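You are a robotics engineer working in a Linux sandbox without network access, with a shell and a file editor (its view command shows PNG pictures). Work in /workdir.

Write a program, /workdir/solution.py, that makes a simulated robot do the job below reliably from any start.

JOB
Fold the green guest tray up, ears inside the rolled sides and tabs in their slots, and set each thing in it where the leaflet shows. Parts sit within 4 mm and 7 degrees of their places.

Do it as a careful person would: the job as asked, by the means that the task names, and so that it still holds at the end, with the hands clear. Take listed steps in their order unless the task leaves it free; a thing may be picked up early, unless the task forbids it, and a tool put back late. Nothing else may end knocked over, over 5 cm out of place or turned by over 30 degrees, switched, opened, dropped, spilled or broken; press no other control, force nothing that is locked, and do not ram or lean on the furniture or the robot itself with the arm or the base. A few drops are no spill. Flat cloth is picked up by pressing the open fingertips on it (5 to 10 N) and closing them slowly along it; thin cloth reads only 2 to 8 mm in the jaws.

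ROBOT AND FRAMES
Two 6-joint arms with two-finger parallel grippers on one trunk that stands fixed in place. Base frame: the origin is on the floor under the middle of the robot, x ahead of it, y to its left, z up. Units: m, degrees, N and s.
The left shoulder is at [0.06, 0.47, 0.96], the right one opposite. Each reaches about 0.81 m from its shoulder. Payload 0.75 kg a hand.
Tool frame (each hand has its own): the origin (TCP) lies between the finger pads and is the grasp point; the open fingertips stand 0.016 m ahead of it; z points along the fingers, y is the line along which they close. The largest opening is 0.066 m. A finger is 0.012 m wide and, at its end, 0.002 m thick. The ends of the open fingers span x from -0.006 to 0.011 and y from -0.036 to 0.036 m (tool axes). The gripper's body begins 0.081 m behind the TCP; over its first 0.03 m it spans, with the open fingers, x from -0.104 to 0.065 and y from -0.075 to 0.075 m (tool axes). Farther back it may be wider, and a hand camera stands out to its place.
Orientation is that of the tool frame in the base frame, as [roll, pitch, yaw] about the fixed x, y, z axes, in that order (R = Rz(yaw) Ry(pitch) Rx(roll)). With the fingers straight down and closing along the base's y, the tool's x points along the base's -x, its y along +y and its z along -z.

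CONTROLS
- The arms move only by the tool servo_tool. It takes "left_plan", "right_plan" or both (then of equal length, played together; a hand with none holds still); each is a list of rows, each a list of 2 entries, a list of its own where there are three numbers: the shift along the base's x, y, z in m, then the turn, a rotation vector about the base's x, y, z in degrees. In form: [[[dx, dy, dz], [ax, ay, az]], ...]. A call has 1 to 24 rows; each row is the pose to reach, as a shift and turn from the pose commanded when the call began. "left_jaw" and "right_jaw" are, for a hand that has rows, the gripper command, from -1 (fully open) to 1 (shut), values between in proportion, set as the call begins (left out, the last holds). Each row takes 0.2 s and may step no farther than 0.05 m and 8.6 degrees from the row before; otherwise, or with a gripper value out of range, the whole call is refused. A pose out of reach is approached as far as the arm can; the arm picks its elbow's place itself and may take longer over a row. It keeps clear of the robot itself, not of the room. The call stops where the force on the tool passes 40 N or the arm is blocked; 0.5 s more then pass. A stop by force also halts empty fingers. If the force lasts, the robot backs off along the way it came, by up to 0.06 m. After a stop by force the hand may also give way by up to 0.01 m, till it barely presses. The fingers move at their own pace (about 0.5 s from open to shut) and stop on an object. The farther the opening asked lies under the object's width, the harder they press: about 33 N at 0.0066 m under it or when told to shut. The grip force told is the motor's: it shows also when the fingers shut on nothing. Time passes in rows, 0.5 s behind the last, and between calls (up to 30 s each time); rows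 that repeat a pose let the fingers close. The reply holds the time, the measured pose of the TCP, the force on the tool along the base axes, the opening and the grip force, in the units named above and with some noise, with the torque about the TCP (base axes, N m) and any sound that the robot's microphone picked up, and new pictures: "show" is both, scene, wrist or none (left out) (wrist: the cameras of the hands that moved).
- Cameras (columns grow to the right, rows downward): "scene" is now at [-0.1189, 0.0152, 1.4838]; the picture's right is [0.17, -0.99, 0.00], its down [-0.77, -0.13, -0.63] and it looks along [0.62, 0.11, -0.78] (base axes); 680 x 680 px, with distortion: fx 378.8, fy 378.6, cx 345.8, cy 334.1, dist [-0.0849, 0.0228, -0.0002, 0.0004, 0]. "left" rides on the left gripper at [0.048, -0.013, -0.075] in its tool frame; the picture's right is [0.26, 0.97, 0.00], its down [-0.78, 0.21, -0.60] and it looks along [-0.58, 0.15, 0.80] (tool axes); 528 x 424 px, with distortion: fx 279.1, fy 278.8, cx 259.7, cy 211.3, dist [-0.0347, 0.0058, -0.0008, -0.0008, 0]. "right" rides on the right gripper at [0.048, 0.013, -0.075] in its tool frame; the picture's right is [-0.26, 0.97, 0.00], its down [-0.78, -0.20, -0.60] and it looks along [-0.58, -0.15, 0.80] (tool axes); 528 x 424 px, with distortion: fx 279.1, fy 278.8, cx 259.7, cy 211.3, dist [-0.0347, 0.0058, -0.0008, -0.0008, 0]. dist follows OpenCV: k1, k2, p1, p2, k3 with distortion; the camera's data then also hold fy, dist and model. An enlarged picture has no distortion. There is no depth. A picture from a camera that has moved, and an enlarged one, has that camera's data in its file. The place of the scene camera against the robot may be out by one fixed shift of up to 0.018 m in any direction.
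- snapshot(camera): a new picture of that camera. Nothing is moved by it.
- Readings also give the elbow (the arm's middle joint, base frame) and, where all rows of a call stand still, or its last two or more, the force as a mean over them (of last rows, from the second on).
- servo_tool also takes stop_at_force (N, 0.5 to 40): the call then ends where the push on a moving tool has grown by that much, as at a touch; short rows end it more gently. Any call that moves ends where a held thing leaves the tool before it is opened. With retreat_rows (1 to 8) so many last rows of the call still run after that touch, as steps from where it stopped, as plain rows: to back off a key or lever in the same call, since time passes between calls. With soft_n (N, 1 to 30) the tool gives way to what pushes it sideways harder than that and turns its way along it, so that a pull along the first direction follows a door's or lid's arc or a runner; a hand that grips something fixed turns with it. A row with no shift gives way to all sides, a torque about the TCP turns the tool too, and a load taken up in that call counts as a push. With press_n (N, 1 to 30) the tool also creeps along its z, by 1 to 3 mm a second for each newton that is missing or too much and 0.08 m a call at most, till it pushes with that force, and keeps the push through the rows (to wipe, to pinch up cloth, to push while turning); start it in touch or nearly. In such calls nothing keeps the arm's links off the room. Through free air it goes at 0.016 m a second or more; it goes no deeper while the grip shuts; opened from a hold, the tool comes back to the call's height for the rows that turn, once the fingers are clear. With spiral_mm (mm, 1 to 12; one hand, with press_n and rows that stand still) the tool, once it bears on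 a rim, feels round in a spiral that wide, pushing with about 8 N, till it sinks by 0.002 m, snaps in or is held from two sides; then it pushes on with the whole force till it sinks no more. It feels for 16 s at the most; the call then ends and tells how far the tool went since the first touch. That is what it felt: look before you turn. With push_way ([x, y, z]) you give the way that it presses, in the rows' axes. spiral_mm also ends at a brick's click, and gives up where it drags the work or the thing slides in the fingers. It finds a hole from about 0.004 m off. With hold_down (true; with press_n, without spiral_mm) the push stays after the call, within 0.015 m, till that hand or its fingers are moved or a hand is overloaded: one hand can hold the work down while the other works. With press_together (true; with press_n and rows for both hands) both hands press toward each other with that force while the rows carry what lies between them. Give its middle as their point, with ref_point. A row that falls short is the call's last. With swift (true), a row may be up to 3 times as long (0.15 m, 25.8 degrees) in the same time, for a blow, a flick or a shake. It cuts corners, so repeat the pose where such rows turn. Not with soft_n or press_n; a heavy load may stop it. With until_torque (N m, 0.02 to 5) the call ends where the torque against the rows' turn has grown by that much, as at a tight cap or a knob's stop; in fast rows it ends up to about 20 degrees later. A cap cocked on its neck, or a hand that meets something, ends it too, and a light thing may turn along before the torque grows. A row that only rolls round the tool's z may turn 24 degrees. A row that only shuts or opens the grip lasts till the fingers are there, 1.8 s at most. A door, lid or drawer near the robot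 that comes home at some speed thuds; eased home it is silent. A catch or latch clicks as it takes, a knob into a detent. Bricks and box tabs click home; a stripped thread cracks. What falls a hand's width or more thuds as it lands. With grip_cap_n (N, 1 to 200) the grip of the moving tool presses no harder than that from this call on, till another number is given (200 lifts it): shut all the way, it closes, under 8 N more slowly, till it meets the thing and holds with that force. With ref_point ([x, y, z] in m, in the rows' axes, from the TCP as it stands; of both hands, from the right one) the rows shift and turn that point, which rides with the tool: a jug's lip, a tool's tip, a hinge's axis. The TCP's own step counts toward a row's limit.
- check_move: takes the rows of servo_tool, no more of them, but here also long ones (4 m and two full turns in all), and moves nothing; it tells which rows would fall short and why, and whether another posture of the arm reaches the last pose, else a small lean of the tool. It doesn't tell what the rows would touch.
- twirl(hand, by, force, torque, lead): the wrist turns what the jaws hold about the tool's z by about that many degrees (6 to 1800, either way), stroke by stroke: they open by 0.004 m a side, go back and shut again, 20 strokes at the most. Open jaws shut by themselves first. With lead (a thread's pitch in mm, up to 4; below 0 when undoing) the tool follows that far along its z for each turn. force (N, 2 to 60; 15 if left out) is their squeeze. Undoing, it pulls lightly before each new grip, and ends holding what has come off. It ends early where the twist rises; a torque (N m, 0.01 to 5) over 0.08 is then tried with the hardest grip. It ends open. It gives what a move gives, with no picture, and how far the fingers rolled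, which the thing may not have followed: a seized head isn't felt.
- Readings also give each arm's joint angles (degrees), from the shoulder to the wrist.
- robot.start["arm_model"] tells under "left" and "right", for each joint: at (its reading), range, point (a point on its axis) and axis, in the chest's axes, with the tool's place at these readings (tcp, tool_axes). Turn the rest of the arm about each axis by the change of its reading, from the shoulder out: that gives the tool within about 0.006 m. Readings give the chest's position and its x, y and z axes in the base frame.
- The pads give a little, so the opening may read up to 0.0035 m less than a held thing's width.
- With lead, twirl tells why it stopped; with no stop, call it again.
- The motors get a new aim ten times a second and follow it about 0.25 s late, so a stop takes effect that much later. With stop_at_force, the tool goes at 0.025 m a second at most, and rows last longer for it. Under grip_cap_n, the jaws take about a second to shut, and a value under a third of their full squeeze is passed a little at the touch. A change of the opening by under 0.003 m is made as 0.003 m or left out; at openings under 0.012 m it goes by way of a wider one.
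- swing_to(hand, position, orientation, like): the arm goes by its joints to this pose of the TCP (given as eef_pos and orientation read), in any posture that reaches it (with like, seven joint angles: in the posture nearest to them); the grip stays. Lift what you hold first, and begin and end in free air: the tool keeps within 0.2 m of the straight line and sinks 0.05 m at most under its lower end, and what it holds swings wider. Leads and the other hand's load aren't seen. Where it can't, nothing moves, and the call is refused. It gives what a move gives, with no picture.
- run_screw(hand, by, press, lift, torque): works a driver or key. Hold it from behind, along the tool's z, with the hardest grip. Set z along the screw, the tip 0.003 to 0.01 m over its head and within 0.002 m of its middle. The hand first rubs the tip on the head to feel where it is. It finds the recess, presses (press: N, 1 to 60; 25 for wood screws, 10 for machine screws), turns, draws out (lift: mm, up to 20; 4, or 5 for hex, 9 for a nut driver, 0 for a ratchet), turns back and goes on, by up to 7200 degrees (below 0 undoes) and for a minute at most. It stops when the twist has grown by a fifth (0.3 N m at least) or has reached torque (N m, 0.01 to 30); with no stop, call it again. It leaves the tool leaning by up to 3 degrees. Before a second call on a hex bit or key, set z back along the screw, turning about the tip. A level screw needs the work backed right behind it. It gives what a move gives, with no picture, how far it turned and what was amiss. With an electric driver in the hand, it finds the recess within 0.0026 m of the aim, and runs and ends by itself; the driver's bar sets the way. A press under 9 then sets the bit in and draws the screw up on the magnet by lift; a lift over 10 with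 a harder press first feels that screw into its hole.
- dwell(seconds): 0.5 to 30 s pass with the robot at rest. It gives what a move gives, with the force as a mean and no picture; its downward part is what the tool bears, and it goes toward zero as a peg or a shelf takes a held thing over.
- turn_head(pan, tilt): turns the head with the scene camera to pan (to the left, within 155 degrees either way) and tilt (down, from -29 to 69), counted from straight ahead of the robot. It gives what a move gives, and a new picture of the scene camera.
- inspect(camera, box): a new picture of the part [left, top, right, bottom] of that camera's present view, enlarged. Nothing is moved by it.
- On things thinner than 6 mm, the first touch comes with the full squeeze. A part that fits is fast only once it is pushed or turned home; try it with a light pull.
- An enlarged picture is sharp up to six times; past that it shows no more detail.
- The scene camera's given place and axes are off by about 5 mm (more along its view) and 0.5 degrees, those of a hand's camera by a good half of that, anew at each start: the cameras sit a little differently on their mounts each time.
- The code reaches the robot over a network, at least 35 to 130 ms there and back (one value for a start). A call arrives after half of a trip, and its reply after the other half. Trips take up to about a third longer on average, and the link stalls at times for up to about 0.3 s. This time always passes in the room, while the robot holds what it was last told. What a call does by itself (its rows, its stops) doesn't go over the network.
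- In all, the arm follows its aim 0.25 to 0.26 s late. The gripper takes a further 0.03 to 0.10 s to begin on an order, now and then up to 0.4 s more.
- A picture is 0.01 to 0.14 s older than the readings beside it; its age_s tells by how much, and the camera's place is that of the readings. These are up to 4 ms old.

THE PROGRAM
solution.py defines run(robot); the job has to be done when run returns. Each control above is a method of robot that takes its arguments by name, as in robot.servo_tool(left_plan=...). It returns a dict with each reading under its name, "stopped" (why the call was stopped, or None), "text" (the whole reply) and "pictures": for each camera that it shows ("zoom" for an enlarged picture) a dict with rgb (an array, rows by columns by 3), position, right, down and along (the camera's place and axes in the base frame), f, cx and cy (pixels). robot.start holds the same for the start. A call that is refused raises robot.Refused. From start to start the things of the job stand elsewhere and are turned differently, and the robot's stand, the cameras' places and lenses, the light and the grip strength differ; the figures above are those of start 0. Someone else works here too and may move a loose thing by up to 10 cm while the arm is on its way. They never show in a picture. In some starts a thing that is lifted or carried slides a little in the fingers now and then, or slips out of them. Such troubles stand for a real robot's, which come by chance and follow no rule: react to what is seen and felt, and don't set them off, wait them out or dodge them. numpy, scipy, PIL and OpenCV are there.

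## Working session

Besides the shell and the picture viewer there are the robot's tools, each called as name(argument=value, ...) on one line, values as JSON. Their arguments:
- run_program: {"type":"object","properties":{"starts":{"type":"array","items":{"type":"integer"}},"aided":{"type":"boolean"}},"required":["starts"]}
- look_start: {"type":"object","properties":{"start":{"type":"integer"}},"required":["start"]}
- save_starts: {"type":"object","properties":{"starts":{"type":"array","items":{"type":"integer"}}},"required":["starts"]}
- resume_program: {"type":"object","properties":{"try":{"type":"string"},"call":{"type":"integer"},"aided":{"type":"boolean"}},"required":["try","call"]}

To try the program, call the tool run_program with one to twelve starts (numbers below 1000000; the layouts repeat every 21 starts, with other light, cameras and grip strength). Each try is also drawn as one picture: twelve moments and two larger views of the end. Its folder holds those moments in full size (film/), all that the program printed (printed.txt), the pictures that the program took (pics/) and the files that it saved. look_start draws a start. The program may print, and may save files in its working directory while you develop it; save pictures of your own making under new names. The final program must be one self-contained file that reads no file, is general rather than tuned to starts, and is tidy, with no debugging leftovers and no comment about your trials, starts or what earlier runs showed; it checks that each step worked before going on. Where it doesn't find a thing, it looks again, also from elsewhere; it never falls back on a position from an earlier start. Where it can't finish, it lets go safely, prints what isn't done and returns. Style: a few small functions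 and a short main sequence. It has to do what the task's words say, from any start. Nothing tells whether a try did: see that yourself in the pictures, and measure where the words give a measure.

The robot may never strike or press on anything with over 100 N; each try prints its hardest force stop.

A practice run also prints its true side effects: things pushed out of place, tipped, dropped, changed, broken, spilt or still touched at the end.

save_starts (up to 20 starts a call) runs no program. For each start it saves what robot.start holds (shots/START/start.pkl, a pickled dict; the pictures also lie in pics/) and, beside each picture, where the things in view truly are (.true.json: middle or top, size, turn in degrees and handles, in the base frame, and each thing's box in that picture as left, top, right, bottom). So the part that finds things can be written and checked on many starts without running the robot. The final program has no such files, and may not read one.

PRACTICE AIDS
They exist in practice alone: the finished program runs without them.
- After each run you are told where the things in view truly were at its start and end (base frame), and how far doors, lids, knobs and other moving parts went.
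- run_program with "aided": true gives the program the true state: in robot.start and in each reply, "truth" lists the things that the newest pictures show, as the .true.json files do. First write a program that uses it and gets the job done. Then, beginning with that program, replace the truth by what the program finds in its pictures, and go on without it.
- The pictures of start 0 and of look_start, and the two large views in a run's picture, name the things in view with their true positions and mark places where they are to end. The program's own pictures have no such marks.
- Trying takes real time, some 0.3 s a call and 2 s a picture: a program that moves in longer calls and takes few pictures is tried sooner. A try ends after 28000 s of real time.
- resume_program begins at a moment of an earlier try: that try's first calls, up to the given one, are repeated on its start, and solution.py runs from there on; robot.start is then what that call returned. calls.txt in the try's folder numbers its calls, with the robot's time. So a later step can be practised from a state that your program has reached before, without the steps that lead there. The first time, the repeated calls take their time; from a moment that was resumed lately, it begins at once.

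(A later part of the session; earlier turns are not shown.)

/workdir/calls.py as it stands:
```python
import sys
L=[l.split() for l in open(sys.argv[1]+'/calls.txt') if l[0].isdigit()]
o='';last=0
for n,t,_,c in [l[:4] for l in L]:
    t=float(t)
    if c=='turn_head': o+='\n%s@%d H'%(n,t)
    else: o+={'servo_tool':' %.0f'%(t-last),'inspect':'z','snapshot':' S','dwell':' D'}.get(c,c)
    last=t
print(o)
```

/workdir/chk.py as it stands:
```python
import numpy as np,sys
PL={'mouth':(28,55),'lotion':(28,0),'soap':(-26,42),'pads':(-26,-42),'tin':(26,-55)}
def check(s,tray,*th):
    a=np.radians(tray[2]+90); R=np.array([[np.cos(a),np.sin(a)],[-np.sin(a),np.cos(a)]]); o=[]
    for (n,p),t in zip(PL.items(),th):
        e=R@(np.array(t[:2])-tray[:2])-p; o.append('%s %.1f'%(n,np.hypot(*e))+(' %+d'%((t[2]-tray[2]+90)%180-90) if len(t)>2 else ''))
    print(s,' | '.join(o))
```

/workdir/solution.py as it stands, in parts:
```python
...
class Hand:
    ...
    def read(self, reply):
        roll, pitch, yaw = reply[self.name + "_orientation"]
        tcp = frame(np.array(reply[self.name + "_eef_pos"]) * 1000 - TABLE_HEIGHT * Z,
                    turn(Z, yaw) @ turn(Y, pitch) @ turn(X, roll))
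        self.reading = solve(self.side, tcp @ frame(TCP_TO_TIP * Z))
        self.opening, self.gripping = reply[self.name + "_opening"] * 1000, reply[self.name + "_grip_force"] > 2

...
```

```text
truly, parts that move: green guest tray front wall turns from 90 (shut) to 0 (open) degrees: -0 at the start, -0 to 155.5 on the way, 90.2 at the end; green guest tray right front ear turns from 90 (shut) to 0 (open) degrees: 0 at the start, -54.1 to 164.3 on the way, 89.5 at the end; green guest tray left front ear turns from 90 (shut) to 0 (open) degrees: -0 at the start, -54.1 to 164.3 on the way, 89.5 at the end; green guest tray left inner wall turns from 90 (shut) to 0 (open) degrees: -0 at the start, -0 to 108.7 on the way, 89.3 at the end; green guest tray left wall top turns from 90 (shut) to 0 (open) degrees: -0 at the start, -0 to 101 on the way, 90.6 at the end; green guest tray left outer wall turns from 90 (shut) to 0 (open) degrees: 0 at the start, -0.1 to 89.8 on the way, 89.4 at the end; green guest tray right outer wall turns from 90 (shut) to 0 (open) degrees: 0 at the start, 0 to 89.6 on the way, 89.4 at the end; green guest tray right wall top turns from 90 (shut) to 0 (open) degrees: -0 at the start, -0 to 101.6 on the way, 90.2 at the end
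Not done: setting in guest soap (not to be found: cotton pad box).

start 119: the program ran to its end; ended at 1442 s after 598 calls; force stops 0; side effects: none; picture: runs/085_start119/film.png
truly, at the start (base frame, m): green guest tray middle [0.479, -0.08, 0.741], turned -108.0 degrees; mouthwash middle [0.558, -0.302, 0.776], turned 148.0 degrees; hand lotion middle [0.614, 0.209, 0.776], turned -52.0 degrees; guest soap middle [0.441, 0.215, 0.751], turned 58.0 degrees; cotton pad box middle [0.414, -0.302, 0.752], turned 88.0 degrees; lip balm tin middle [0.53, 0.195, 0.75], turned -156.0 degrees; green guest tray right inner wall middle [0.425, -0.245, 0.741], turned to -0.0 degrees (shut 90.0, open 0.0); green guest tray right wall top middle [0.432, -0.223, 0.741], turned to -0.0 degrees (shut 90.0, open 0.0); green guest tray right outer wall middle [0.439, -0.201, 0.741], turned to 0.0 degrees (shut 90.0, open 0.0); green guest tray right front ear middle [0.368, -0.178, 0.741], turned to 0.0 degrees (shut 90.0, open 0.0); green guest tray right back ear middle [0.511, -0.225, 0.741], turned to 0.0 degrees (shut 90.0, open 0.0); green guest tray left front ear middle [0.447, 0.064, 0.741], turned to -0.0 degrees (shut 90.0, open 0.0); green guest tray front wall middle [0.406, -0.056, 0.741], turned to -0.0 degrees (shut 90.0, open 0.0); green guest tray back wall middle [0.552, -0.104, 0.741], turned to -0.0 degrees (shut 90.0, open 0.0); green guest tray left wall top middle [0.526, 0.063, 0.741], turned to -0.0 degrees (shut 90.0, open 0.0); green guest tray left outer wall middle [0.518, 0.04, 0.741], turned to 0.0 degrees (shut 90.0, open 0.0)
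truly, at the end (base frame, m): green guest tray middle [0.421, -0.026, 0.741], turned -89.0 degrees; mouthwash middle [0.449, 0.03, 0.778], turned -91.0 degrees; hand lotion middle [0.448, -0.025, 0.778], turned -20.0 degrees; guest soap middle [0.396, 0.016, 0.753], turned 90.0 degrees; cotton pad box middle [0.397, -0.066, 0.754], turned 90.0 degrees; lip balm tin middle [0.45, -0.08, 0.752], turned 175.0 degrees; large flush button middle [0.422, 0.465, 0.761], turned -90.0 degrees; small flush button middle [0.422, 0.392, 0.761], turned -90.0 degrees; small trim ring middle [0.422, 0.319, 0.754], turned -90.0 degrees; cover plate middle [0.546, 0.381, 0.767], turned -90.0 degrees; back plate middle [0.522, 0.615, 0.769], turned -90.0 degrees; flush plate board middle [0.552, 0.605, 0.749], turned -90.0 degrees; flush plate leaflet middle [0.684, 0.545, 0.897], turned -90.0 degrees; green guest tray right wall top middle [0.423, -0.129, 0.783], turned to 89.3 degrees (shut 90.0, open 0.0); green guest tray right front ear middle [0.391, -0.13, 0.761], turned to 89.5 degrees (shut 90.0, open 0.0); green guest tray right outer wall middle [0.423, -0.132, 0.762], turned to 89.4 degrees (shut 90.0, open 0.0)
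truly, parts that move: green guest tray right inner wall turns from 90 (shut) to 0 (open) degrees: -0 at the start, -0 to 105.5 on the way, 91 at the end; green guest tray right wall top turns from 90 (shut) to 0 (open) degrees: -0 at the start, -0 to 102.2 on the way, 89.3 at the end; green guest tray right outer wall turns from 90 (shut) to 0 (open) degrees: 0 at the start, 0 to 89.9 on the way, 89.4 at the end; green guest tray right front ear turns from 90 (shut) to 0 (open) degrees: 0 at the start, -39.2 to 167 on the way, 89.5 at the end; green guest tray right back ear turns from 90 (shut) to 0 (open) degrees: 0 at the start, -26.6 to 169.2 on the way, 89.5 at the end; green guest tray left front ear turns from 90 (shut) to 0 (open) degrees: -0 at the start, -39.2 to 158.1 on the way, 89.5 at the end; green guest tray front wall turns from 90 (shut) to 0 (open) degrees: -0 at the start, -0 to 151.9 on the way, 89.9 at the end; green guest tray back wall turns from 90 (shut) to 0 (open) degrees: -0 at the start, -0 to 148.2 on the way, 90.5 at the end
Setback: the cotton pad box is not where it was
Setback: stopped in row 9 (left hand): the held thing left the tool; the commanded pose is now the measured one
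The tray is folded and filled.

start 120: the program ran to its end; ended at 1369 s after 550 calls; force stops 0; side effects: none; picture: runs/085_start120/film.png
truly, at the start (base frame, m): green guest tray middle [0.431, -0.068, 0.741], turned -96.0 degrees; mouthwash middle [0.639, -0.29, 0.776], turned 143.0 degrees; hand lotion middle [0.468, 0.239, 0.776], turned 24.0 degrees; guest soap middle [0.389, 0.218, 0.751], turned -105.0 degrees; cotton pad box middle [0.362, -0.292, 0.752], turned 79.0 degrees; lip balm tin middle [0.608, 0.232, 0.75], turned -20.0 degrees; green guest tray left front ear middle [0.37, 0.067, 0.741], turned to -0.0 degrees (shut 90.0, open 0.0); green guest tray right front ear middle [0.342, -0.186, 0.741], turned to 0.0 degrees (shut 90.0, open 0.0); green guest tray right inner wall middle [0.412, -0.24, 0.741], turned to -0.0 degrees (shut 90.0, open 0.0); green guest tray right wall top middle [0.414, -0.217, 0.741], turned to -0.0 degrees (shut 90.0, open 0.0); green guest tray right outer wall middle [0.417, -0.194, 0.741], turned to 0.0 degrees (shut 90.0, open 0.0); green guest tray left inner wall middle [0.45, 0.105, 0.741], turned to -0.0 degrees (shut 90.0, open 0.0); green guest tray left wall top middle [0.447, 0.082, 0.741], turned to -0.0 degrees (shut 90.0, open 0.0); green guest tray left outer wall middle [0.445, 0.059, 0.741], turned to 0.0 degrees (shut 90.0, open 0.0); small trim ring middle [0.372, 0.319, 0.754], turned -90.0 degrees; green guest tray right back ear middle [0.492, -0.202, 0.741], turned to 0.0 degrees (shut 90.0, open 0.0)
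truly, at the end (base frame, m): green guest tray middle [0.385, -0.027, 0.741], turned -93.0 degrees; mouthwash middle [0.414, 0.027, 0.778], turned 106.0 degrees; hand lotion middle [0.414, -0.029, 0.778], turned 141.0 degrees; guest soap middle [0.362, 0.016, 0.753], turned -93.0 degrees; cotton pad box middle [0.357, -0.067, 0.754], turned 87.0 degrees; lip balm tin middle [0.407, -0.084, 0.752], turned -53.0 degrees; large flush button middle [0.372, 0.465, 0.761], turned -90.0 degrees; small flush button middle [0.372, 0.392, 0.761], turned -90.0 degrees; small trim ring middle [0.372, 0.319, 0.754], turned -90.0 degrees; cover plate middle [0.496, 0.381, 0.767], turned -90.0 degrees; back plate middle [0.472, 0.615, 0.769], turned -90.0 degrees; flush plate board middle [0.502, 0.605, 0.749], turned -90.0 degrees; flush plate leaflet middle [0.634, 0.545, 0.897], turned -90.0 degrees; green guest tray right wall top middle [0.38, -0.13, 0.783], turned to 89.8 degrees (shut 90.0, open 0.0); green guest tray right outer wall middle [0.379, -0.133, 0.762], turned to 89.4 degrees (shut 90.0, open 0.0); green guest tray right inner wall middle [0.38, -0.128, 0.762], turned to 90.6 degrees (shut 90.0, open 0.0)
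truly, parts that move: green guest tray left front ear turns from 90 (shut) to 0 (open) degrees: -0 at the start, -27.6 to 163.4 on the way, 89.5 at the end; green guest tray right front ear turns from 90 (shut) to 0 (open) degrees: 0 at the start, -27.6 to 164.8 on the way, 89.5 at the end; green guest tray right inner wall turns from 90 (shut) to 0 (open) degrees: -0 at the start, -0 to 104.6 on the way, 90.6 at the end; green guest tray right wall top turns from 90 (shut) to 0 (open) degrees: -0 at the start, -0 to 102 on the way, 89.8 at the end; green guest tray right outer wall turns from 90 (shut) to 0 (open) degrees: 0 at the start, 0 to 89.8 on the way, 89.4 at the end; green guest tray left inner wall turns from 90 (shut) to 0 (open) degrees: -0 at the start, -0 to 108.1 on the way, 90.1 at the end; green guest tray left wall top turns from 90 (shut) to 0 (open) degrees: -0 at the start, -0 to 102 on the way, 89.7 at the end; green guest tray left outer wall turns from 90 (shut) to 0 (open) degrees: 0 at the start, 0 to 89.7 on the way, 89.4 at the end
The tray is folded and filled.

start 121: the program ran to its end; ended at 1491 s after 660 calls; force stops 0; side effects: none; picture: runs/085_start121/film.png
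truly, at the start (base frame, m): green guest tray middle [0.455, 0.051, 0.741], turned -109.0 degrees; mouthwash middle [0.572, -0.256, 0.776], turned 169.0 degrees; hand lotion middle [0.5, 0.283, 0.776], turned 15.0 degrees; guest soap middle [0.359, 0.245, 0.751], turned -87.0 degrees; cotton pad box middle [0.399, -0.19, 0.752], turned -119.0 degrees; lip balm tin middle [0.565, 0.28, 0.75], turned 87.0 degrees; green guest tray left front ear middle [0.425, 0.196, 0.741], turned to -0.0 degrees (shut 90.0, open 0.0); small trim ring middle [0.372, 0.369, 0.754], turned -90.0 degrees; green guest tray left wall top middle [0.504, 0.193, 0.741], turned to -0.0 degrees (shut 90.0, open 0.0); green guest tray left inner wall middle [0.512, 0.215, 0.741], turned to -0.0 degrees (shut 90.0, open 0.0); green guest tray left outer wall middle [0.496, 0.171, 0.741], turned to 0.0 degrees (shut 90.0, open 0.0); green guest tray right inner wall middle [0.398, -0.112, 0.741], turned to -0.0 degrees (shut 90.0, open 0.0); green guest tray right front ear middle [0.342, -0.044, 0.741], turned to 0.0 degrees (shut 90.0, open 0.0); green guest tray right wall top middle [0.406, -0.091, 0.741], turned to -0.0 degrees (shut 90.0, open 0.0); small flush button middle [0.372, 0.442, 0.761], turned -90.0 degrees; green guest tray right outer wall middle [0.413, -0.069, 0.741], turned to 0.0 degrees (shut 90.0, open 0.0)
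truly, at the end (base frame, m): green guest tray middle [0.388, 0.007, 0.741], turned -91.0 degrees; mouthwash middle [0.417, 0.061, 0.778], turned -88.0 degrees; hand lotion middle [0.416, 0.007, 0.778], turned 134.0 degrees; guest soap middle [0.362, 0.05, 0.753], turned -90.0 degrees; cotton pad box middle [0.362, -0.034, 0.754], turned -91.0 degrees; lip balm tin middle [0.412, -0.048, 0.752], turned 159.0 degrees; small flush button middle [0.372, 0.442, 0.761], turned -90.0 degrees; large flush button middle [0.372, 0.515, 0.761], turned -90.0 degrees; small trim ring middle [0.372, 0.369, 0.754], turned -90.0 degrees; cover plate middle [0.496, 0.431, 0.767], turned -90.0 degrees; back plate middle [0.472, 0.665, 0.769], turned -90.0 degrees; flush plate board middle [0.502, 0.655, 0.749], turned -90.0 degrees; flush plate leaflet middle [0.634, 0.595, 0.897], turned -90.0 degrees; green guest tray left wall top middle [0.39, 0.111, 0.783], turned to 89.7 degrees (shut 90.0, open 0.0); green guest tray right wall top middle [0.387, -0.097, 0.783], turned to 89.9 degrees (shut 90.0, open 0.0); green guest tray left outer wall middle [0.39, 0.113, 0.762], turned to 89.4 degrees (shut 90.0, open 0.0)
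truly, parts that move: green guest tray left front ear turns from 90 (shut) to 0 (open) degrees: -0 at the start, -36.7 to 164.4 on the way, 89.5 at the end; green guest tray left wall top turns from 90 (shut) to 0 (open) degrees: -0 at the start, -0 to 101.4 on the way, 89.7 at the end; green guest tray left inner wall turns from 90 (shut) to 0 (open) degrees: -0 at the start, -0 to 108.3 on the way, 90.2 at the end; green guest tray left outer wall turns from 90 (shut) to 0 (open) degrees: 0 at the start, 0 to 89.8 on the way, 89.4 at the end; green guest tray right inner wall turns from 90 (shut) to 0 (open) degrees: -0 at the start, -0 to 106.3 on the way, 90.5 at the end; green guest tray right front ear turns from 90 (shut) to 0 (open) degrees: 0 at the start, -36.7 to 166.4 on the way, 89.5 at the end; green guest tray right wall top turns from 90 (shut) to 0 (open) degrees: -0 at the start, -0 to 102.1 on the way, 89.9 at the end; green guest tray right outer wall turns from 90 (shut) to 0 (open) degrees: 0 at the start, 0 to 89.7 on the way, 89.4 at the end
The tray is folded and filled.

start 122: the program ran to its end; ended at 1615 s after 713 calls; force stops 0; side effects: none; picture: runs/085_start122/film.png
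truly, at the start (base frame, m): green guest tray middle [0.443, 0.068, 0.741], turned -79.0 degrees; mouthwash middle [0.552, -0.153, 0.776], turned -178.0 degrees; hand lotion middle [0.495, 0.374, 0.776], turned -94.0 degrees; guest soap middle [0.349, 0.332, 0.751], turned -75.0 degrees; cotton pad box middle [0.364, -0.118, 0.752], turned 36.0 degrees; lip balm tin middle [0.629, 0.378, 0.75], turned -101.0 degrees; green guest tray right front ear middle [0.393, -0.072, 0.741], turned to 0.0 degrees (shut 90.0, open 0.0); green guest tray front wall middle [0.367, 0.053, 0.741], turned to -0.0 degrees (shut 90.0, open 0.0); green guest tray right outer wall middle [0.467, -0.056, 0.741], turned to 0.0 degrees (shut 90.0, open 0.0); green guest tray left inner wall middle [0.409, 0.238, 0.741], turned to -0.0 degrees (shut 90.0, open 0.0); green guest tray right wall top middle [0.472, -0.079, 0.741], turned to -0.0 degrees (shut 90.0, open 0.0); green guest tray left wall top middle [0.413, 0.215, 0.741], turned to -0.0 degrees (shut 90.0, open 0.0); green guest tray right inner wall middle [0.476, -0.102, 0.741], turned to -0.0 degrees (shut 90.0, open 0.0); green guest tray left outer wall middle [0.418, 0.193, 0.741], turned to 0.0 degrees (shut 90.0, open 0.0); green guest tray left front ear middle [0.344, 0.178, 0.741], turned to -0.0 degrees (shut 90.0, open 0.0); small trim ring middle [0.372, 0.469, 0.754], turned -90.0 degrees
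truly, at the end (base frame, m): green guest tray middle [0.384, 0.075, 0.741], turned -89.0 degrees; mouthwash middle [0.411, 0.131, 0.778], turned -56.0 degrees; hand lotion middle [0.411, 0.075, 0.778], turned -98.0 degrees; guest soap middle [0.358, 0.117, 0.753], turned -88.0 degrees; cotton pad box middle [0.357, 0.034, 0.754], turned -90.0 degrees; lip balm tin middle [0.41, 0.022, 0.752], turned 110.0 degrees; small trim ring middle [0.372, 0.469, 0.754], turned -90.0 degrees; small flush button middle [0.372, 0.542, 0.761], turned -90.0 degrees; large flush button middle [0.372, 0.615, 0.761], turned -90.0 degrees; cover plate middle [0.496, 0.531, 0.767], turned -90.0 degrees; green guest tray left wall top middle [0.382, 0.179, 0.783], turned to 88.9 degrees (shut 90.0, open 0.0); green guest tray left outer wall middle [0.382, 0.181, 0.762], turned to 89.3 degrees (shut 90.0, open 0.0); green guest tray left inner wall middle [0.382, 0.177, 0.763], turned to 90.8 degrees (shut 90.0, open 0.0); flush plate leaflet middle [0.634, 0.695, 0.897], turned -90.0 degrees; back plate middle [0.472, 0.765, 0.769], turned -90.0 degrees; flush plate board middle [0.502, 0.755, 0.749], turned -90.0 degrees
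truly, parts that move: green guest tray right front ear turns from 90 (shut) to 0 (open) degrees: 0 at the start, -27.8 to 163.2 on the way, 89.5 at the end; green guest tray front wall turns from 90 (shut) to 0 (open) degrees: -0 at the start, -0 to 148.7 on the way, 89.4 at the end; green guest tray right outer wall turns from 90 (shut) to 0 (open) degrees: 0 at the start, 0 to 89.9 on the way, 89.4 at the end; green guest tray left inner wall turns from 90 (shut) to 0 (open) degrees: -0 at the start, -0 to 106.4 on the way, 90.8 at the end; green guest tray right wall top turns from 90 (shut) to 0 (open) degrees: -0 at the start, -0 to 101.9 on the way, 90.9 at the end; green guest tray left wall top turns from 90 (shut) to 0 (open) degrees: -0 at the start, -0 to 101.1 on the way, 88.9 at the end; green guest tray right inner wall turns from 90 (shut) to 0 (open) degrees: -0 at the start, -0 to 106.3 on the way, 89.2 at the end; green guest tray left outer wall turns from 90 (shut) to 0 (open) degrees: 0 at the start, 0 to 89.7 on the way, 89.3 at the end
Setback: stopped in row 7 (left hand): the held thing left the tool; the commanded pose is now the measured one
The tray is folded and filled.

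start 123: the program ran to its end; ended at 1771 s after 732 calls; force stops 0; side effects: none; picture: runs/085_start123/film.png
truly, at the start (base frame, m): green guest tray middle [0.481, -0.022, 0.741], turned -91.0 degrees; mouthwash middle [0.465, -0.301, 0.776], turned -108.0 degrees; hand lotion middle [0.375, 0.244, 0.776], turned 14.0 degrees; guest soap middle [0.552, 0.215, 0.751], turned -70.0 degrees; cotton pad box middle [0.632, -0.303, 0.752], turned 19.0 degrees; lip balm tin middle [0.653, 0.235, 0.75], turned 98.0 degrees; green guest tray left front ear middle [0.407, 0.106, 0.741], turned to -0.0 degrees (shut 90.0, open 0.0); green guest tray left inner wall middle [0.483, 0.151, 0.741], turned to -0.0 degrees (shut 90.0, open 0.0); green guest tray left wall top middle [0.483, 0.128, 0.741], turned to -0.0 degrees (shut 90.0, open 0.0); green guest tray left outer wall middle [0.483, 0.105, 0.741], turned to 0.0 degrees (shut 90.0, open 0.0); small trim ring middle [0.422, 0.319, 0.754], turned -90.0 degrees; green guest tray front wall middle [0.404, -0.021, 0.741], turned to -0.0 degrees (shut 90.0, open 0.0); green guest tray left back ear middle [0.558, 0.104, 0.741], turned to 0.0 degrees (shut 90.0, open 0.0); small flush button middle [0.422, 0.392, 0.761], turned -90.0 degrees; green guest tray right front ear middle [0.404, -0.149, 0.741], turned to 0.0 degrees (shut 90.0, open 0.0); cover plate middle [0.546, 0.381, 0.767], turned -90.0 degrees
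truly, at the end (base frame, m): green guest tray middle [0.424, -0.026, 0.741], turned -91.0 degrees; mouthwash middle [0.453, 0.029, 0.778], turned 69.0 degrees; hand lotion middle [0.452, -0.026, 0.778], turned 132.0 degrees; guest soap middle [0.399, 0.018, 0.753], turned -92.0 degrees; cotton pad box middle [0.398, -0.066, 0.754], turned -90.0 degrees; lip balm tin middle [0.45, -0.081, 0.752], turned 126.0 degrees; large flush button middle [0.422, 0.465, 0.761], turned -90.0 degrees; small flush button middle [0.422, 0.392, 0.761], turned -90.0 degrees; small trim ring middle [0.422, 0.319, 0.754], turned -90.0 degrees; cover plate middle [0.546, 0.381, 0.767], turned -90.0 degrees; back plate middle [0.522, 0.615, 0.769], turned -90.0 degrees; flush plate board middle [0.552, 0.605, 0.749], turned -90.0 degrees; green guest tray right wall top middle [0.422, -0.129, 0.783], turned to 89.2 degrees (shut 90.0, open 0.0); green guest tray right front ear middle [0.39, -0.129, 0.761], turned to 89.5 degrees (shut 90.0, open 0.0); flush plate leaflet middle [0.684, 0.545, 0.897], turned -90.0 degrees; green guest tray right outer wall middle [0.422, -0.132, 0.762], turned to 89.4 degrees (shut 90.0, open 0.0)
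truly, parts that move: green guest tray left front ear turns from 90 (shut) to 0 (open) degrees: -0 at the start, -14.8 to 163.9 on the way, 89.5 at the end; green guest tray left inner wall turns from 90 (shut) to 0 (open) degrees: -0 at the start, -0.1 to 106.6 on the way, 91.1 at the end; green guest tray left wall top turns from 90 (shut) to 0 (open) degrees: -0 at the start, -0.1 to 101.9 on the way, 88.7 at the end; green guest tray left outer wall turns from 90 (shut) to 0 (open) degrees: 0 at the start, 0 to 90 on the way, 89.4 at the end; green guest tray front wall turns from 90 (shut) to 0 (open) degrees: -0 at the start, -0 to 144.4 on the way, 89.4 at the end; green guest tray left back ear turns from 90 (shut) to 0 (open) degrees: 0 at the start, -22.2 to 172 on the way, 89.5 at the end; green guest tray right front ear turns from 90 (shut) to 0 (open) degrees: 0 at the start, -14.8 to 165.1 on the way, 89.5 at the end; green guest tray right outer wall turns from 90 (shut) to 0 (open) degrees: 0 at the start, 0 to 89.7 on the way, 89.4 at the end
Setback: the cotton pad box is not where it was
The tray is folded and filled.

start 124: the program ran to its end; ended at 1480 s after 595 calls; force stops 0; side effects: none; picture: runs/085_start124/film.png
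truly, at the start (base frame, m): green guest tray middle [0.448, -0.127, 0.741], turned -87.0 degrees; mouthwash middle [0.637, -0.348, 0.776], turned -114.0 degrees; hand lotion middle [0.636, 0.172, 0.776], turned -46.0 degrees; guest soap middle [0.356, 0.155, 0.751], turned 94.0 degrees; cotton pad box middle [0.43, -0.36, 0.752], turned 4.0 degrees; lip balm tin middle [0.46, 0.163, 0.75], turned 5.0 degrees; green guest tray right front ear middle [0.379, -0.258, 0.741], turned to 0.0 degrees (shut 90.0, open 0.0); green guest tray front wall middle [0.371, -0.131, 0.741], turned to -0.0 degrees (shut 90.0, open 0.0); green guest tray right outer wall middle [0.454, -0.254, 0.741], turned to 0.0 degrees (shut 90.0, open 0.0); green guest tray right wall top middle [0.455, -0.278, 0.741], turned to -0.0 degrees (shut 90.0, open 0.0); green guest tray right inner wall middle [0.456, -0.3, 0.741], turned to -0.0 degrees (shut 90.0, open 0.0); green guest tray left front ear middle [0.367, -0.004, 0.741], turned to -0.0 degrees (shut 90.0, open 0.0); green guest tray right back ear middle [0.529, -0.251, 0.741], turned to 0.0 degrees (shut 90.0, open 0.0); green guest tray back wall middle [0.525, -0.124, 0.741], turned to -0.0 degrees (shut 90.0, open 0.0); guest tray leaflet middle [0.632, -0.09, 0.888], turned -91.0 degrees; green guest tray left inner wall middle [0.441, 0.046, 0.741], turned to -0.0 degrees (shut 90.0, open 0.0)
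truly, at the end (base frame, m): green guest tray middle [0.388, -0.078, 0.741], turned -88.0 degrees; mouthwash middle [0.414, -0.022, 0.778], turned -143.0 degrees; hand lotion middle [0.417, -0.076, 0.778], turned -43.0 degrees; guest soap middle [0.362, -0.036, 0.753], turned -88.0 degrees; cotton pad box middle [0.363, -0.121, 0.754], turned 92.0 degrees; lip balm tin middle [0.417, -0.134, 0.752], turned -38.0 degrees; large flush button middle [0.372, 0.415, 0.761], turned -90.0 degrees; small flush button middle [0.372, 0.342, 0.761], turned -90.0 degrees; cover plate middle [0.496, 0.331, 0.767], turned -90.0 degrees; small trim ring middle [0.372, 0.269, 0.754], turned -90.0 degrees; back plate middle [0.472, 0.565, 0.769], turned -90.0 degrees; flush plate board middle [0.502, 0.555, 0.749], turned -90.0 degrees; flush plate leaflet middle [0.634, 0.495, 0.897], turned -90.0 degrees; green guest tray right wall top middle [0.391, -0.182, 0.783], turned to 89.4 degrees (shut 90.0, open 0.0); green guest tray right outer wall middle [0.391, -0.184, 0.762], turned to 89.4 degrees (shut 90.0, open 0.0); green guest tray right inner wall middle [0.391, -0.18, 0.762], turned to 91.0 degrees (shut 90.0, open 0.0)
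truly, parts that move: green guest tray right front ear turns from 90 (shut) to 0 (open) degrees: 0 at the start, -30.6 to 162.5 on the way, 89.5 at the end; green guest tray front wall turns from 90 (shut) to 0 (open) degrees: -0 at the start, -0 to 150.1 on the way, 89.9 at the end; green guest tray right outer wall turns from 90 (shut) to 0 (open) degrees: 0 at the start, 0 to 89.6 on the way, 89.4 at the end; green guest tray right wall top turns from 90 (shut) to 0 (open) degrees: -0 at the start, -0 to 101.5 on the way, 89.4 at the end; green guest tray right inner wall turns from 90 (shut) to 0 (open) degrees: -0 at the start, -0 to 104.5 on the way, 91 at the end; green guest tray left front ear turns from 90 (shut) to 0 (open) degrees: -0 at the start, -30.6 to 165.6 on the way, 89.5 at the end; green guest tray right back ear turns from 90 (shut) to 0 (open) degrees: 0 at the start, -57.2 to 169.9 on the way, 89.5 at the end; green guest tray back wall turns from 90 (shut) to 0 (open) degrees: -0 at the start, -0 to 156.5 on the way, 89.4 at the end
The tray is folded and filled.

start 139: the program ran to its end; ended at 1431 s after 564 calls; force stops 0; side effects: none; picture: runs/085_start139/film.png
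truly, at the start (base frame, m): green guest tray middle [0.446, 0.026, 0.741], turned 92.0 degrees; mouthwash middle [0.43, -0.191, 0.776], turned -98.0 degrees; hand lotion middle [0.634, 0.318, 0.776], turned -48.0 degrees; guest soap middle [0.378, 0.306, 0.751], turned -73.0 degrees; cotton pad box middle [0.346, -0.195, 0.752], turned -174.0 degrees; lip balm tin middle [0.456, 0.304, 0.75], turned -111.0 degrees; green guest tray right back ear middle [0.366, 0.151, 0.741], turned to 0.0 degrees (shut 90.0, open 0.0); green guest tray right wall top middle [0.441, 0.176, 0.741], turned to -0.0 degrees (shut 90.0, open 0.0); green guest tray right inner wall middle [0.44, 0.199, 0.741], turned to -0.0 degrees (shut 90.0, open 0.0); green guest tray right outer wall middle [0.442, 0.153, 0.741], turned to 0.0 degrees (shut 90.0, open 0.0); green guest tray right front ear middle [0.517, 0.156, 0.741], turned to 0.0 degrees (shut 90.0, open 0.0); green guest tray back wall middle [0.369, 0.023, 0.741], turned to -0.0 degrees (shut 90.0, open 0.0); guest tray leaflet middle [0.621, 0.02, 0.888], turned -88.0 degrees; green guest tray front wall middle [0.523, 0.028, 0.741], turned to -0.0 degrees (shut 90.0, open 0.0); small trim ring middle [0.372, 0.419, 0.754], turned -90.0 degrees; green guest tray left back ear middle [0.374, -0.104, 0.741], turned to 0.0 degrees (shut 90.0, open 0.0)
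truly, at the end (base frame, m): green guest tray middle [0.388, 0.049, 0.741], turned 89.0 degrees; mouthwash middle [0.36, -0.004, 0.778], turned -98.0 degrees; hand lotion middle [0.36, 0.05, 0.778], turned -33.0 degrees; guest soap middle [0.412, 0.008, 0.753], turned -91.0 degrees; cotton pad box middle [0.413, 0.092, 0.754], turned 90.0 degrees; lip balm tin middle [0.362, 0.106, 0.752], turned -127.0 degrees; small flush button middle [0.372, 0.492, 0.761], turned -90.0 degrees; small trim ring middle [0.372, 0.419, 0.754], turned -90.0 degrees; large flush button middle [0.372, 0.565, 0.761], turned -90.0 degrees; cover plate middle [0.496, 0.481, 0.767], turned -90.0 degrees; green guest tray right wall top middle [0.39, 0.153, 0.783], turned to 88.1 degrees (shut 90.0, open 0.0); green guest tray right back ear middle [0.357, 0.153, 0.761], turned to 89.5 degrees (shut 90.0, open 0.0); green guest tray right outer wall middle [0.39, 0.155, 0.762], turned to 89.3 degrees (shut 90.0, open 0.0); back plate middle [0.472, 0.715, 0.769], turned -90.0 degrees; green guest tray right inner wall middle [0.389, 0.15, 0.763], turned to 91.2 degrees (shut 90.0, open 0.0); flush plate leaflet middle [0.634, 0.645, 0.897], turned -90.0 degrees
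truly, parts that move: green guest tray right back ear turns from 90 (shut) to 0 (open) degrees: 0 at the start, -13.9 to 164.6 on the way, 89.5 at the end; green guest tray right wall top turns from 90 (shut) to 0 (open) degrees: -0 at the start, -0 to 101.4 on the way, 88.1 at the end; green guest tray right inner wall turns from 90 (shut) to 0 (open) degrees: -0 at the start, -0 to 108.3 on the way, 91.2 at the end; green guest tray right outer wall turns from 90 (shut) to 0 (open) degrees: 0 at the start, 0 to 89.8 on the way, 89.3 at the end; green guest tray right front ear turns from 90 (shut) to 0 (open) degrees: 0 at the start, -39.3 to 169.4 on the way, 89.5 at the end; green guest tray back wall turns from 90 (shut) to 0 (open) degrees: -0 at the start, -0 to 144 on the way, 89.4 at the end; green guest tray front wall turns from 90 (shut) to 0 (open) degrees: -0 at the start, -0 to 152.1 on the way, 90.1 at the end; green guest tray left back ear turns from 90 (shut) to 0 (open) degrees: 0 at the start, -13.9 to 163.4 on the way, 89.5 at the end
The tray is folded and filled.
```

```bash
cd /workdir && cat > c085.py <<'E'
exec(open('chk.py').read())
check(112,(417,-57,-90),(445,-3),(444,-58),(392,-16,90),(392,-99,90),(442,-112))
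check(114,(385,43,-90),(413,97),(413,42),(360,84,-90),(360,-1,89),(410,-14))
check(115,(413,23,-87),(438,80),(442,25),(623,284,167),(390,-20,93),(442,-29))
check(119,(421,-26,-89),(449,30),(448,-25),(396,16,90),(397,-66,90),(450,-80))
check(120,(385,-27,-93),(414,27),(414,-29),(362,16,-93),(357,-67,87),(407,-84))
check(121,(388,7,-91),(417,61),(416,7),(362,50,-90),(362,-34,-91),(412,-48))
check(122,(384,75,-89),(411,131),(411,75),(358,117,-88),(357,34,-90),(410,22))
check(123,(424,-26,-91),(453,29),(452,-26),(399,18,-92),(398,-66,-90),(450,-81))
check(124,(388,-78,-88),(414,-22),(417,-76),(362,-36,-88),(363,-121,92),(417,-134))
check(139,(388,49,89),(360,-4),(360,50),(412,8,-91),(413,92,90),(362,106))
E
python c085.py; python calls.py runs/085_start115 | tail -8 | cut -c1-250; ls runs/085_start115/pics | grep png | tail -45 | tr '\n' ' '; sed -n 876,1078p solution.py; sed -n 1255,1402p solution.py
```

```text
112 mouth 1.0 | lotion 1.4 | soap 1.4 +0 | pads 1.0 +0 | tin 1.0
114 mouth 1.0 | lotion 1.0 | soap 1.4 +0 | pads 2.2 -1 | tin 2.2
115 mouth 0.6 | lotion 1.2 | soap 324.5 +74 | pads 0.8 +0 | tin 1.6
119 mouth 1.1 | lotion 1.1 | soap 1.8 -1 | pads 2.8 -1 | tin 2.1
120 mouth 1.9 | lotion 1.2 | soap 0.8 +0 | pads 0.6 +0 | tin 1.3
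121 mouth 0.5 | lotion 0.5 | soap 0.9 +1 | pads 0.9 +0 | tin 1.1
122 mouth 0.5 | lotion 1.1 | soap 0.9 +1 | pads 2.3 -1 | tin 1.8
123 mouth 0.5 | lotion 0.5 | soap 1.6 -1 | pads 1.7 +1 | tin 1.1
124 mouth 0.1 | lotion 1.4 | soap 1.7 +0 | pads 0.5 +0 | tin 2.2
139 mouth 1.8 | lotion 0.5 | soap 1.9 +0 | pads 2.3 +1 | tin 1.8
380@954 Hzzz 11 3 3 S 2 1 1 3 3 5 3 S 3 3 1 3 5 1
402@1009 Hzzz 15 3 S 2 1 1 1 1 1 1 3 3 2 3 1 1 1 3 1 1 3 5
428@1066 Hzzz 12 5 3 1 S 2 1 1 3 1 1 3 5 5 5 5 S 3 1 1 1 3 1 2 3 5 5
459@1147 Hzzz 11 4 3 1 1 1 S 2 1 1 1 3 1 1 3 1 3 1 1 3 1 1 1 1 2 3 6 4
491@1210 Hzzz 11 2 3 1 S 2 1 3 2 6 5 S 3 1 1 1 3 1 1 1 1 3 5 2
519@1273 Hzzz 11 3 3 1 S 2 3 3 1 3 3 2 3 6 3
538@1321 Hzzz 9 3 S 4 1 1 1 3 3 3 S 3 1 1 1 3 2 3 5
561@1370 Hzzzzz 3 S 2 S 2 S 2 S 4 4 S 2 S 2 S 2 S 5
445_zoom.png 446_zoom.png 449_right.png 470_scene.png 471_zoom.png 472_zoom.png 473_zoom.png 478_left.png 490_left.png 502_scene.png 503_zoom.png 504_zoom.png 505_zoom.png 512_left.png 535_scene.png 536_zoom.png 537_zoom.png 538_zoom.png 543_right.png 550_right.png 563_scene.png 564_zoom.png 565_zoom.png 566_zoom.png 571_left.png 582_scene.png 583_zoom.png 584_zoom.png 585_zoom.png 588_right.png 596_right.png 605_scene.png 606_zoom.png 607_zoom.png 608_zoom.png 609_zoom.png 610_zoom.png 612_left.png 614_left.png 616_left.png 618_left.png 621_right.png 623_right.png 625_right.png 627_right.png 

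@dataclass(eq=False)
class Thing:
    """A thing to put in: its size, its look and the place that the leaflet gives it in the tray."""
    name: str
    size: tuple                 # length, width, height
    hues: tuple                 # lowest and highest hue and least saturation; None for the tin
    place: tuple
    pose: np.ndarray = None     # middle of its foot, x along its length
    leeway: float = 2.1         # how far from its place it may be seen to stand

    @property
    def round(self):
        return self.size[0] == self.size[1]

    @property
    def bottle(self):
        return self.size[2] > WALL

    def turned_like(self, pose, other):
        """Of the poses that look the same as one, that which is turned most like another."""
        if lying(pose):
            return pose
        off = 0 if self.round else wrap(yaw_of(pose) - yaw_of(other), 180)
        return frame(pose[:3, 3], turn(Z, yaw_of(other) + off))

    def laid(self, azimuth):
        """Its pose when it lies with its middle over the origin and its top toward an azimuth."""
        return flat_pose(0, 0, azimuth) @ frame([-self.size[2] / 2, 0, self.size[0] / 2], turn(Y, 90))

    def middle(self, pose):
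        return apply(pose, self.size[2] / 2 * Z)

    def foot(self):
        """Points round its foot, in its own frame."""
        reach = np.abs(COMPASS).max(1, keepdims=True) if not self.round else 1
        return np.c_[COMPASS / reach * self.size[:2] / 2, np.zeros(len(COMPASS))]

    def parts(self):
        """Points that span each of its convex parts, in its own frame, from the bottom up."""
        def drum(width, *heights):
            return np.vstack([np.c_[width / 2 * COMPASS, [height] * len(COMPASS)] for height in heights])

        length, width, height = self.size
        if self.bottle:
            body = np.vstack([drum(width, 1, 50), drum(CAP_WIDTH, 56)])
            return [body, drum(CAP_WIDTH, 59, height), drum(CAP_WIDTH, height)]
        if self.round:
            return [drum(width - 1, height), drum(TIN_LABEL, height)]
        corners = np.array(list(product((-length / 2, length / 2), (-width / 2, width / 2), (0, height))))
        return [corners, corners[1::2]]


def leaflet_things():
    return [Thing("lip balm tin", (43, 43, 20), None, (26, -55)),
            Thing("hand lotion", (31, 31, 72), (15, 40, 0.45), (28, 0)),
            Thing("mouthwash", (31, 31, 72), (185, 220, 0.25), (28, 55)),
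            Thing("cotton pad box", (50, 42, 24), (-45, 6, 0.09), (-26, -42)),
            Thing("guest soap", (54, 38, 22), (39, 72, 0.3), (-26, 42))]


def coloured(view, lowest, highest, saturation):
    """Mask of a range of hues, with the light's own colour taken out."""
    smooth = cv2.GaussianBlur(view.rgb, (0, 0), 0.8)
    neutral = smooth[np.ptp(smooth, axis=2) < 0.25 * smooth.max(2) + 1]
    white = np.median(neutral[neutral.sum(1) >= np.percentile(neutral.sum(1), 60)], 0)
    hue, colourful, value = cv2.split(cv2.cvtColor(smooth / white, cv2.COLOR_RGB2HSV))
    return opened(((hue - lowest) % 360 < highest - lowest) & (colourful > saturation) & (value > 0.15), 3)


def hull_mask(view, points):
    return view.paint([points[cv2.convexHull(np.float32(view.project(points)), returnPoints=False).ravel()]])


def silhouette(view, thing):
    return hull_mask(view, apply(thing.pose, np.vstack([thing.foot(), thing.foot() + thing.size[2] * Z])))


def silhouettes(view, things):
    return np.any([view.paint([])] + [silhouette(view, thing) for thing in things], 0)


def grain(image, faint):
    """The direction of the edge at each pixel, as a vector at twice the angle; shorter off the edge or if faint."""
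    down, right = np.gradient(np.atleast_3d(cv2.GaussianBlur(np.float32(image), (0, 0), 1)), axis=(0, 1))
    doubled = ((right + 1j * down)**2).sum(2)
    doubled /= ndimage.maximum_filter(np.abs(doubled), 5) + faint**2
    return np.dstack([doubled.real, doubled.imag])


def align(view, thing, edges, patch, pose, reach):
    """Shift a pose till the thing's outlines lie on edges and take in a patch; and how well they do, up to 1."""
    middle = thing.middle(pose) if lying(pose) else apply(pose, thing.parts()[-1].mean(0))
    half, far = (int(length * view.scale(middle)) + 1 for length in (70, reach))
    corner = np.round(view.project(middle)) - half
    small = copy(view)
    small.centre, small.rgb = view.centre - corner, np.empty((2 * half, 2 * half))

    def overlap(image, template):
        window = cv2.warpAffine(np.float32(image), np.c_[np.eye(2), far - corner], (2 * (half + far),) * 2)
        return cv2.matchTemplate(window, np.float32(template), cv2.TM_CCORR)

    masks = np.dstack([hull_mask(small, apply(pose, part)) for part in thing.parts()[::-1]])
    masks = np.logical_or.accumulate(masks, 2)
    outlines = grain(masks, 0.1)
    weights = np.square(outlines).sum(2)
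    scores = overlap(edges, outlines) / np.maximum(overlap(edges.any(2), weights), 0.6 * weights.sum())
    if patch is not None:
        scores *= (overlap(patch, masks[..., -1]) / patch.sum())**2
    peaks = ndimage.label(scores >= scores.max() - 0.05)[0]
    peak = peaks == peaks.flat[scores.argmax()]
    shift = np.average(pixels_of(peak), 0, scores[peak] - scores.max() + 0.051) - far
    return scores.max(), frame(view.on_level(view.project(middle) + shift, middle[2]) - middle) @ pose


def colour_clues(view, thing, usable):
    """Patches of a thing's colour that are about its size, each with the place where it would stand."""
    for patch in blobs(coloured(view, *thing.hues) & usable, 100):
        pixels = pixels_of(patch)
        middle = view.on_level(pixels.mean(0), thing.parts()[0][:, 2].mean())
        if len(pixels) > 200 * view.scale(middle)**2 and np.ptp(pixels, axis=0).max() < 130 * view.scale(middle):
            yield middle * [1, 1, 0], patch


def label_clues(view, tin, blind, middle, spread):
    """Scores and places for the tin near a point.

    It mirrors what is round it, but its white label shows, also if it is tilted; in glare the whole lid is as light.
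    """
    xs, ys = np.arange(-spread - 23, spread + 23, 0.5) + middle[:2, None]
    light, hidden = (on_grid(view, image, xs, ys, middle[2] + tin.size[2]) for image in (view.rgb.min(2), blind))
    slopes = np.array(np.gradient(cv2.GaussianBlur(np.log(light + 10), (0, 0), 1.2)))
    slopes *= (hidden == 0) / (np.linalg.norm(slopes, axis=0) + 0.004)
    across, slant, scores = np.mgrid[-23:23.1:0.5, -23:23.1:0.5], unit(middle - view.eye)[:2, None, None], 0
    rises = (0, *across * 0.08, *across * -0.08)
    discs = [((across + slant * rise) / TIN_LABEL, 0.05 * np.any(rise)) for rise in rises]
    for offsets, doubt in discs + [(across / TIN_LID, 0)]:
        ring = np.float32(np.exp(-((2 * np.linalg.norm(offsets, axis=0) - 1) / 0.03)**2))
        inward = sum(cv2.matchTemplate(slope, np.float32(-2 * offset * ring), cv2.TM_CCORR)
                     for slope, offset in zip(slopes, offsets))
        seen = cv2.matchTemplate(np.float32(hidden == 0), ring, cv2.TM_CCORR)
        scores = np.maximum(scores, inward / np.maximum(seen, 0.6 * ring.sum()) - doubt)
    return [(scores[row, column]**2.5, np.array([xs[row + 46], ys[column + 46], middle[2]]))
            for row, column in np.argwhere((scores > 0.6) & (scores == ndimage.maximum_filter(scores, 40)))]


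def fit_outline(view, thing, blind, pose, patch=None):
    """Score and pose for a thing near a pose. In doubt, a box is taken to be turned as it last was."""
    def likelihood(fitted):
        score, pose = fitted
        known = thing.pose is not None and not thing.round
        return score + (0.04 * cos(2 * (yaw_of(pose) - yaw_of(thing.pose))) if known else 0)

    edges, best = grain(np.log(view.rgb + 10), 0.025) * ~blind[..., None], (0, pose)
    for reach, turns in ((22, range(-90, 90, 6)), (6, range(-4, 5, 2)), (2, np.arange(-1.5, 1.6, 0.5))):
        turns = [0] if thing.round and not lying(pose) else turns
        poses = [swing(thing.middle(best[1]), Z, yaw) @ best[1] for yaw in turns]
        best = max((align(view, thing, edges, patch, pose, reach) for pose in poses), key=likelihood)
    return best


# ---------------------------------------------------------------- the surroundings

def on_grid(view, image, xs, ys, height):
    """An image as it lies on a level plane, with a row for each x."""
    return view.sample(image.astype(np.float32), view.project(np.dstack(np.meshgrid(xs, ys, height, indexing="ij"))))


def table_edge(view, middle):
    """The x at which the table's bright top ends in front."""
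    xs, ys = middle[0] - np.arange(30, 280, 0.5), middle[1] + np.arange(-200, 200, 4)
    light = on_grid(view, view.rgb.mean(2), xs, ys, 0)
    bare = on_grid(view, grown(green(view), 3), xs, ys, 0) == 0
    fall = np.percentile((1 - light[8:] / (light[:-8] + 1)) * bare[8:] * bare[:-8], 60, axis=1)
    if fall.max() < 0.12:
        raise Setback("the table's edge does not show")
    first = np.argmax(fall > 0.12)
    peak = slice(max(first - 4, 0), first + 14)
    return np.average(xs[4:-4][peak], weights=np.maximum(fall[peak] - 0.08, 0)) + 1


def board_edge(view, middle, edge):
    """The y at which the wooden board of the next workplace begins."""
    ys = middle[1] + np.arange(150, 600, 1.0)
    wood = on_grid(view, coloured(view, 25, 48, 0.22), edge + np.arange(20, 240, 2.0), ys, 0).mean(0) > 0.7
    return ys[np.argmax(wood)] if wood.any() else ys[-1]


def leaflet_pose(view, tray):
    """Middle of the leaflet's foot, from its first and its last drawing, which are dark green."""
    drawings = grown(coloured(view, 95, 170, 0.23), 1) & ~grown(view.paint(tray.polygons()), 6)
    middles = sorted(((pixels.min(0) + pixels.max(0)) / 2 for pixels in map(pixels_of, blobs(drawings, 900))), key=sum)
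    if len(middles) < 2:
        raise Setback("the leaflet does not show")
    first, last = view.on_level(middles[0], 218), view.on_level(middles[-1], 43)
    way = first - last
    return flat_pose(*last[:2], np.degrees(np.arctan2(way[1], way[0])) - 83.1) @ frame([-14, 121, 0])


# ---------------------------------------------------------------- room for the hands

@dataclass
def boxes_of(thing, padding):
    length, width, height = thing.size
    if not thing.round:
        return [Box((-length / 2, -width / 2, 0), (length / 2, width / 2, height + padding), thing.pose, padding)]
    drums = [(width, 56), (CAP_WIDTH, height)] if thing.bottle else [(width, height)]
    return [Box(ZERO, (0, 0, top + padding), thing.pose, across / 2 + padding) for across, top in drums]


# ---------------------------------------------------------------- looking

PLAIN, FAINT = 0.42, 0.3    # the least scores at which a thing counts as found, and as still there
MATCHING = 0.45             # the least share of the green borders that the tray has to account for
HEAD_TILT = 52


def screened(view, tray, point):
    """Mask of the panels that may hide a thing standing at a point."""
    return grown(view.paint(tray.between(view.eye, point + 12 * Z)), 2)


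def spot(bench, view, thing, others, laid):
    """How plainly a thing shows among others, upright or laid on its side, and its pose there."""
    blind, found = silhouettes(view, others) | ~view.contains(view.pixels, 2), [(0, thing.pose)]
    if thing.hues:
        x, y, _ = np.moveaxis(view.on_level(view.pixels), 2, 0)
        clues = colour_clues(view, thing, ~blind & (x > bench.edge - 5) & (y < bench.board))
    else:
        clues = [(point, None) for _, point in label_clues(view, thing, blind, view.on_level(view.middle), 260)]
    for (point, patch), posture in product(clues, [thing.laid(0), thing.laid(180)] if laid else [frame()]):
        if not bench.on_table(point):
            continue
        hidden, point = blind | screened(view, bench.tray, point), point + CARD * Z * bench.tray.holds(point)
        score, pose = fit_outline(view, thing, hidden, frame(point) @ posture, patch)
        scores = [score] if thing.hues else [score for score, _ in label_clues(view, thing, hidden, point, 5)]
        found += [(score, pose) for score in scores]
    return max(found, key=by_score)


def seek_tray(rig, tray, pan):
    """Find roughly where the tray lies, in the head's whole view and then in an enlarged one."""
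    return roughly_place(rig.turn_head(pan, HEAD_TILT), tray) and roughly_place(rig.zoom(tray.pose[:3, 3], 640), tray)


def find_tray(bench):
    """Measure the tray where it should be; failing that, seek it anew, also with the head turned."""
    known = [thing for thing in bench.things if thing.pose is not None]
    bench.rig.turn_head(0, HEAD_TILT)
    for pan in (None, 0, 15, -15):
        tray = copy(bench.tray)
        if pan is not None and not seek_tray(bench.rig, tray, pan):
            continue
        if measure_tray(bench.rig.zoom(tray.pose[:3, 3], 330 if tray.finished else 480), tray, known) > MATCHING:
            bench.tray = tray
            return
    raise GiveUp("the tray cannot be made out")


def search_views(bench):
    """Lists of views in which to seek the things: from the head, and then from above with either hand."""
    rig, x = bench.rig, bench.edge + 170
    for ys in ((bench.board - 170, bench.right_end + 170), (bench.tray.pose[1, 3], bench.right_end - 50)):
        yield [rig.zoom(np.array([x, y, 0]), 430) for y in ys]
    for hand, start in zip(rig.hands, (bench.board, bench.right_end)):
        for inward, back in product((60, 200), (-70, 40)):
            pose = frame([x + back, start - hand.side * inward, 170], pointing(25, 90 * hand.side, 180))
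            rig.travel(hand, Step(within_reach(hand.side, pose), WIDEST))
            yield [rig.hand_view(hand)]
        rig.park(hand)


def find_things(bench):
    """Find all the things: the taller first as they hide parts of the others, and of the bottles the blue one."""
    found = []
    for views in search_views(bench):
        for thing, laid in product(sorted(reversed(bench.things), key=lambda thing: -thing.size[2]), (False, True)):
            if thing not in found and (thing.bottle or not laid):
                score, pose = max((spot(bench, view, thing, found, laid) for view in views), key=by_score)
                if score > PLAIN:
                    thing.pose = pose
                    found.append(thing)
        if len(found) == len(bench.things):
            return
    raise GiveUp("not to be found: " + ", ".join(thing.name for thing in bench.things if thing not in found))


def view_from_above(bench, point):
    """A hand's view of a point, as steep as the arms' reach allows."""
    options = ((hand, backed(touching(point, pointing(lean, 150 * hand.side, azimuth), WIDEST, -12 * X), 160))
               for lean, azimuth, hand in product((0, 12, 24, 36), (90, -90, 135, -135, 180), bench.rig.hands))
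    hand, step = roomiest(options, lambda option: margin(option[0].side, option[1:], bench.fixtures(), []))[0]
    bench.rig.travel(hand, step)
    view = bench.rig.hand_view(hand)
    bench.rig.park(hand)
    return view


def check_bottle(bench, bottle):
    """Tell from above whether a bottle stands or lies: to the head the one can look like the other."""
    view = view_from_above(bench, bottle.middle(bottle.pose))
    others = [other for other in bench.things if other.bottle and other is not bottle]
    score, pose = max((spot(bench, view, bottle, others, laid) for laid in (False, True)), key=by_score)
    if score > FAINT:
        bottle.pose = pose


def look(bench):
    """Take the hands out of the way and take stock."""
    bottles = {thing: thing.pose for thing in bench.things if thing.bottle}
    bench.rig.park_both()
    find_tray(bench)
    find_things(bench)
    bench.rig.park_both()
    for bottle, before in bottles.items():
        missed = any(name == bottle.name for _, name in bench.missed)
        if missed or lying(before) or lying(bottle.pose) or apart(before, bottle.pose)[0] > 12:
            check_bottle(bench, bottle)


def confirm(bench, hand, name, seen):
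    """What a hand's camera misses calls for a new look; if it misses that again, the head's camera is trusted."""
    bench.missed = bench.missed - {(hand, name)} if seen else bench.missed ^ {(hand, name)}
    if (hand, name) in bench.missed:
        raise Setback(f"the {name} is not where it was")
    return seen


def check_tray(bench, hand):
    """Correct the tray's pose by what a hand sees of it; returns the correction."""
    tray, before, view = copy(bench.tray), bench.tray.pose, bench.rig.hand_view(hand)
    sight = card_sight(view, tray, 30, gripper(view) | silhouettes(view, bench.things))
    seen = len(sight[1][0]) > 100 and fit_pose(tray, sight, (16, 11, 7, 4, 3, 2)) > MATCHING
    if confirm(bench, hand, "tray", seen and apart(tray.pose, before)[0] < 10):
        bench.tray = tray
    return bench.tray.pose @ inverse(before)


def check_thing(bench, hand, thing):
    """Correct a thing's pose by what a hand sees of it; returns the correction."""
    taller, before = [other for other in bench.things if other.size[2] > thing.size[2]], thing.pose
    view = bench.rig.hand_view(hand)
    hidden = silhouettes(view, taller) | screened(view, bench.tray, before[:3, 3]) | grown(gripper(view), 2)
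    score, pose = fit_outline(view, thing, hidden | ~view.contains(view.pixels, 2), before)
    thing.pose = thing.turned_like(pose, before) if score > FAINT else before
    if not confirm(bench, hand, thing.name, score > FAINT and in_place(thing.pose, before, 7, 8)):
        thing.pose = before
    return thing.pose @ inverse(before)
```

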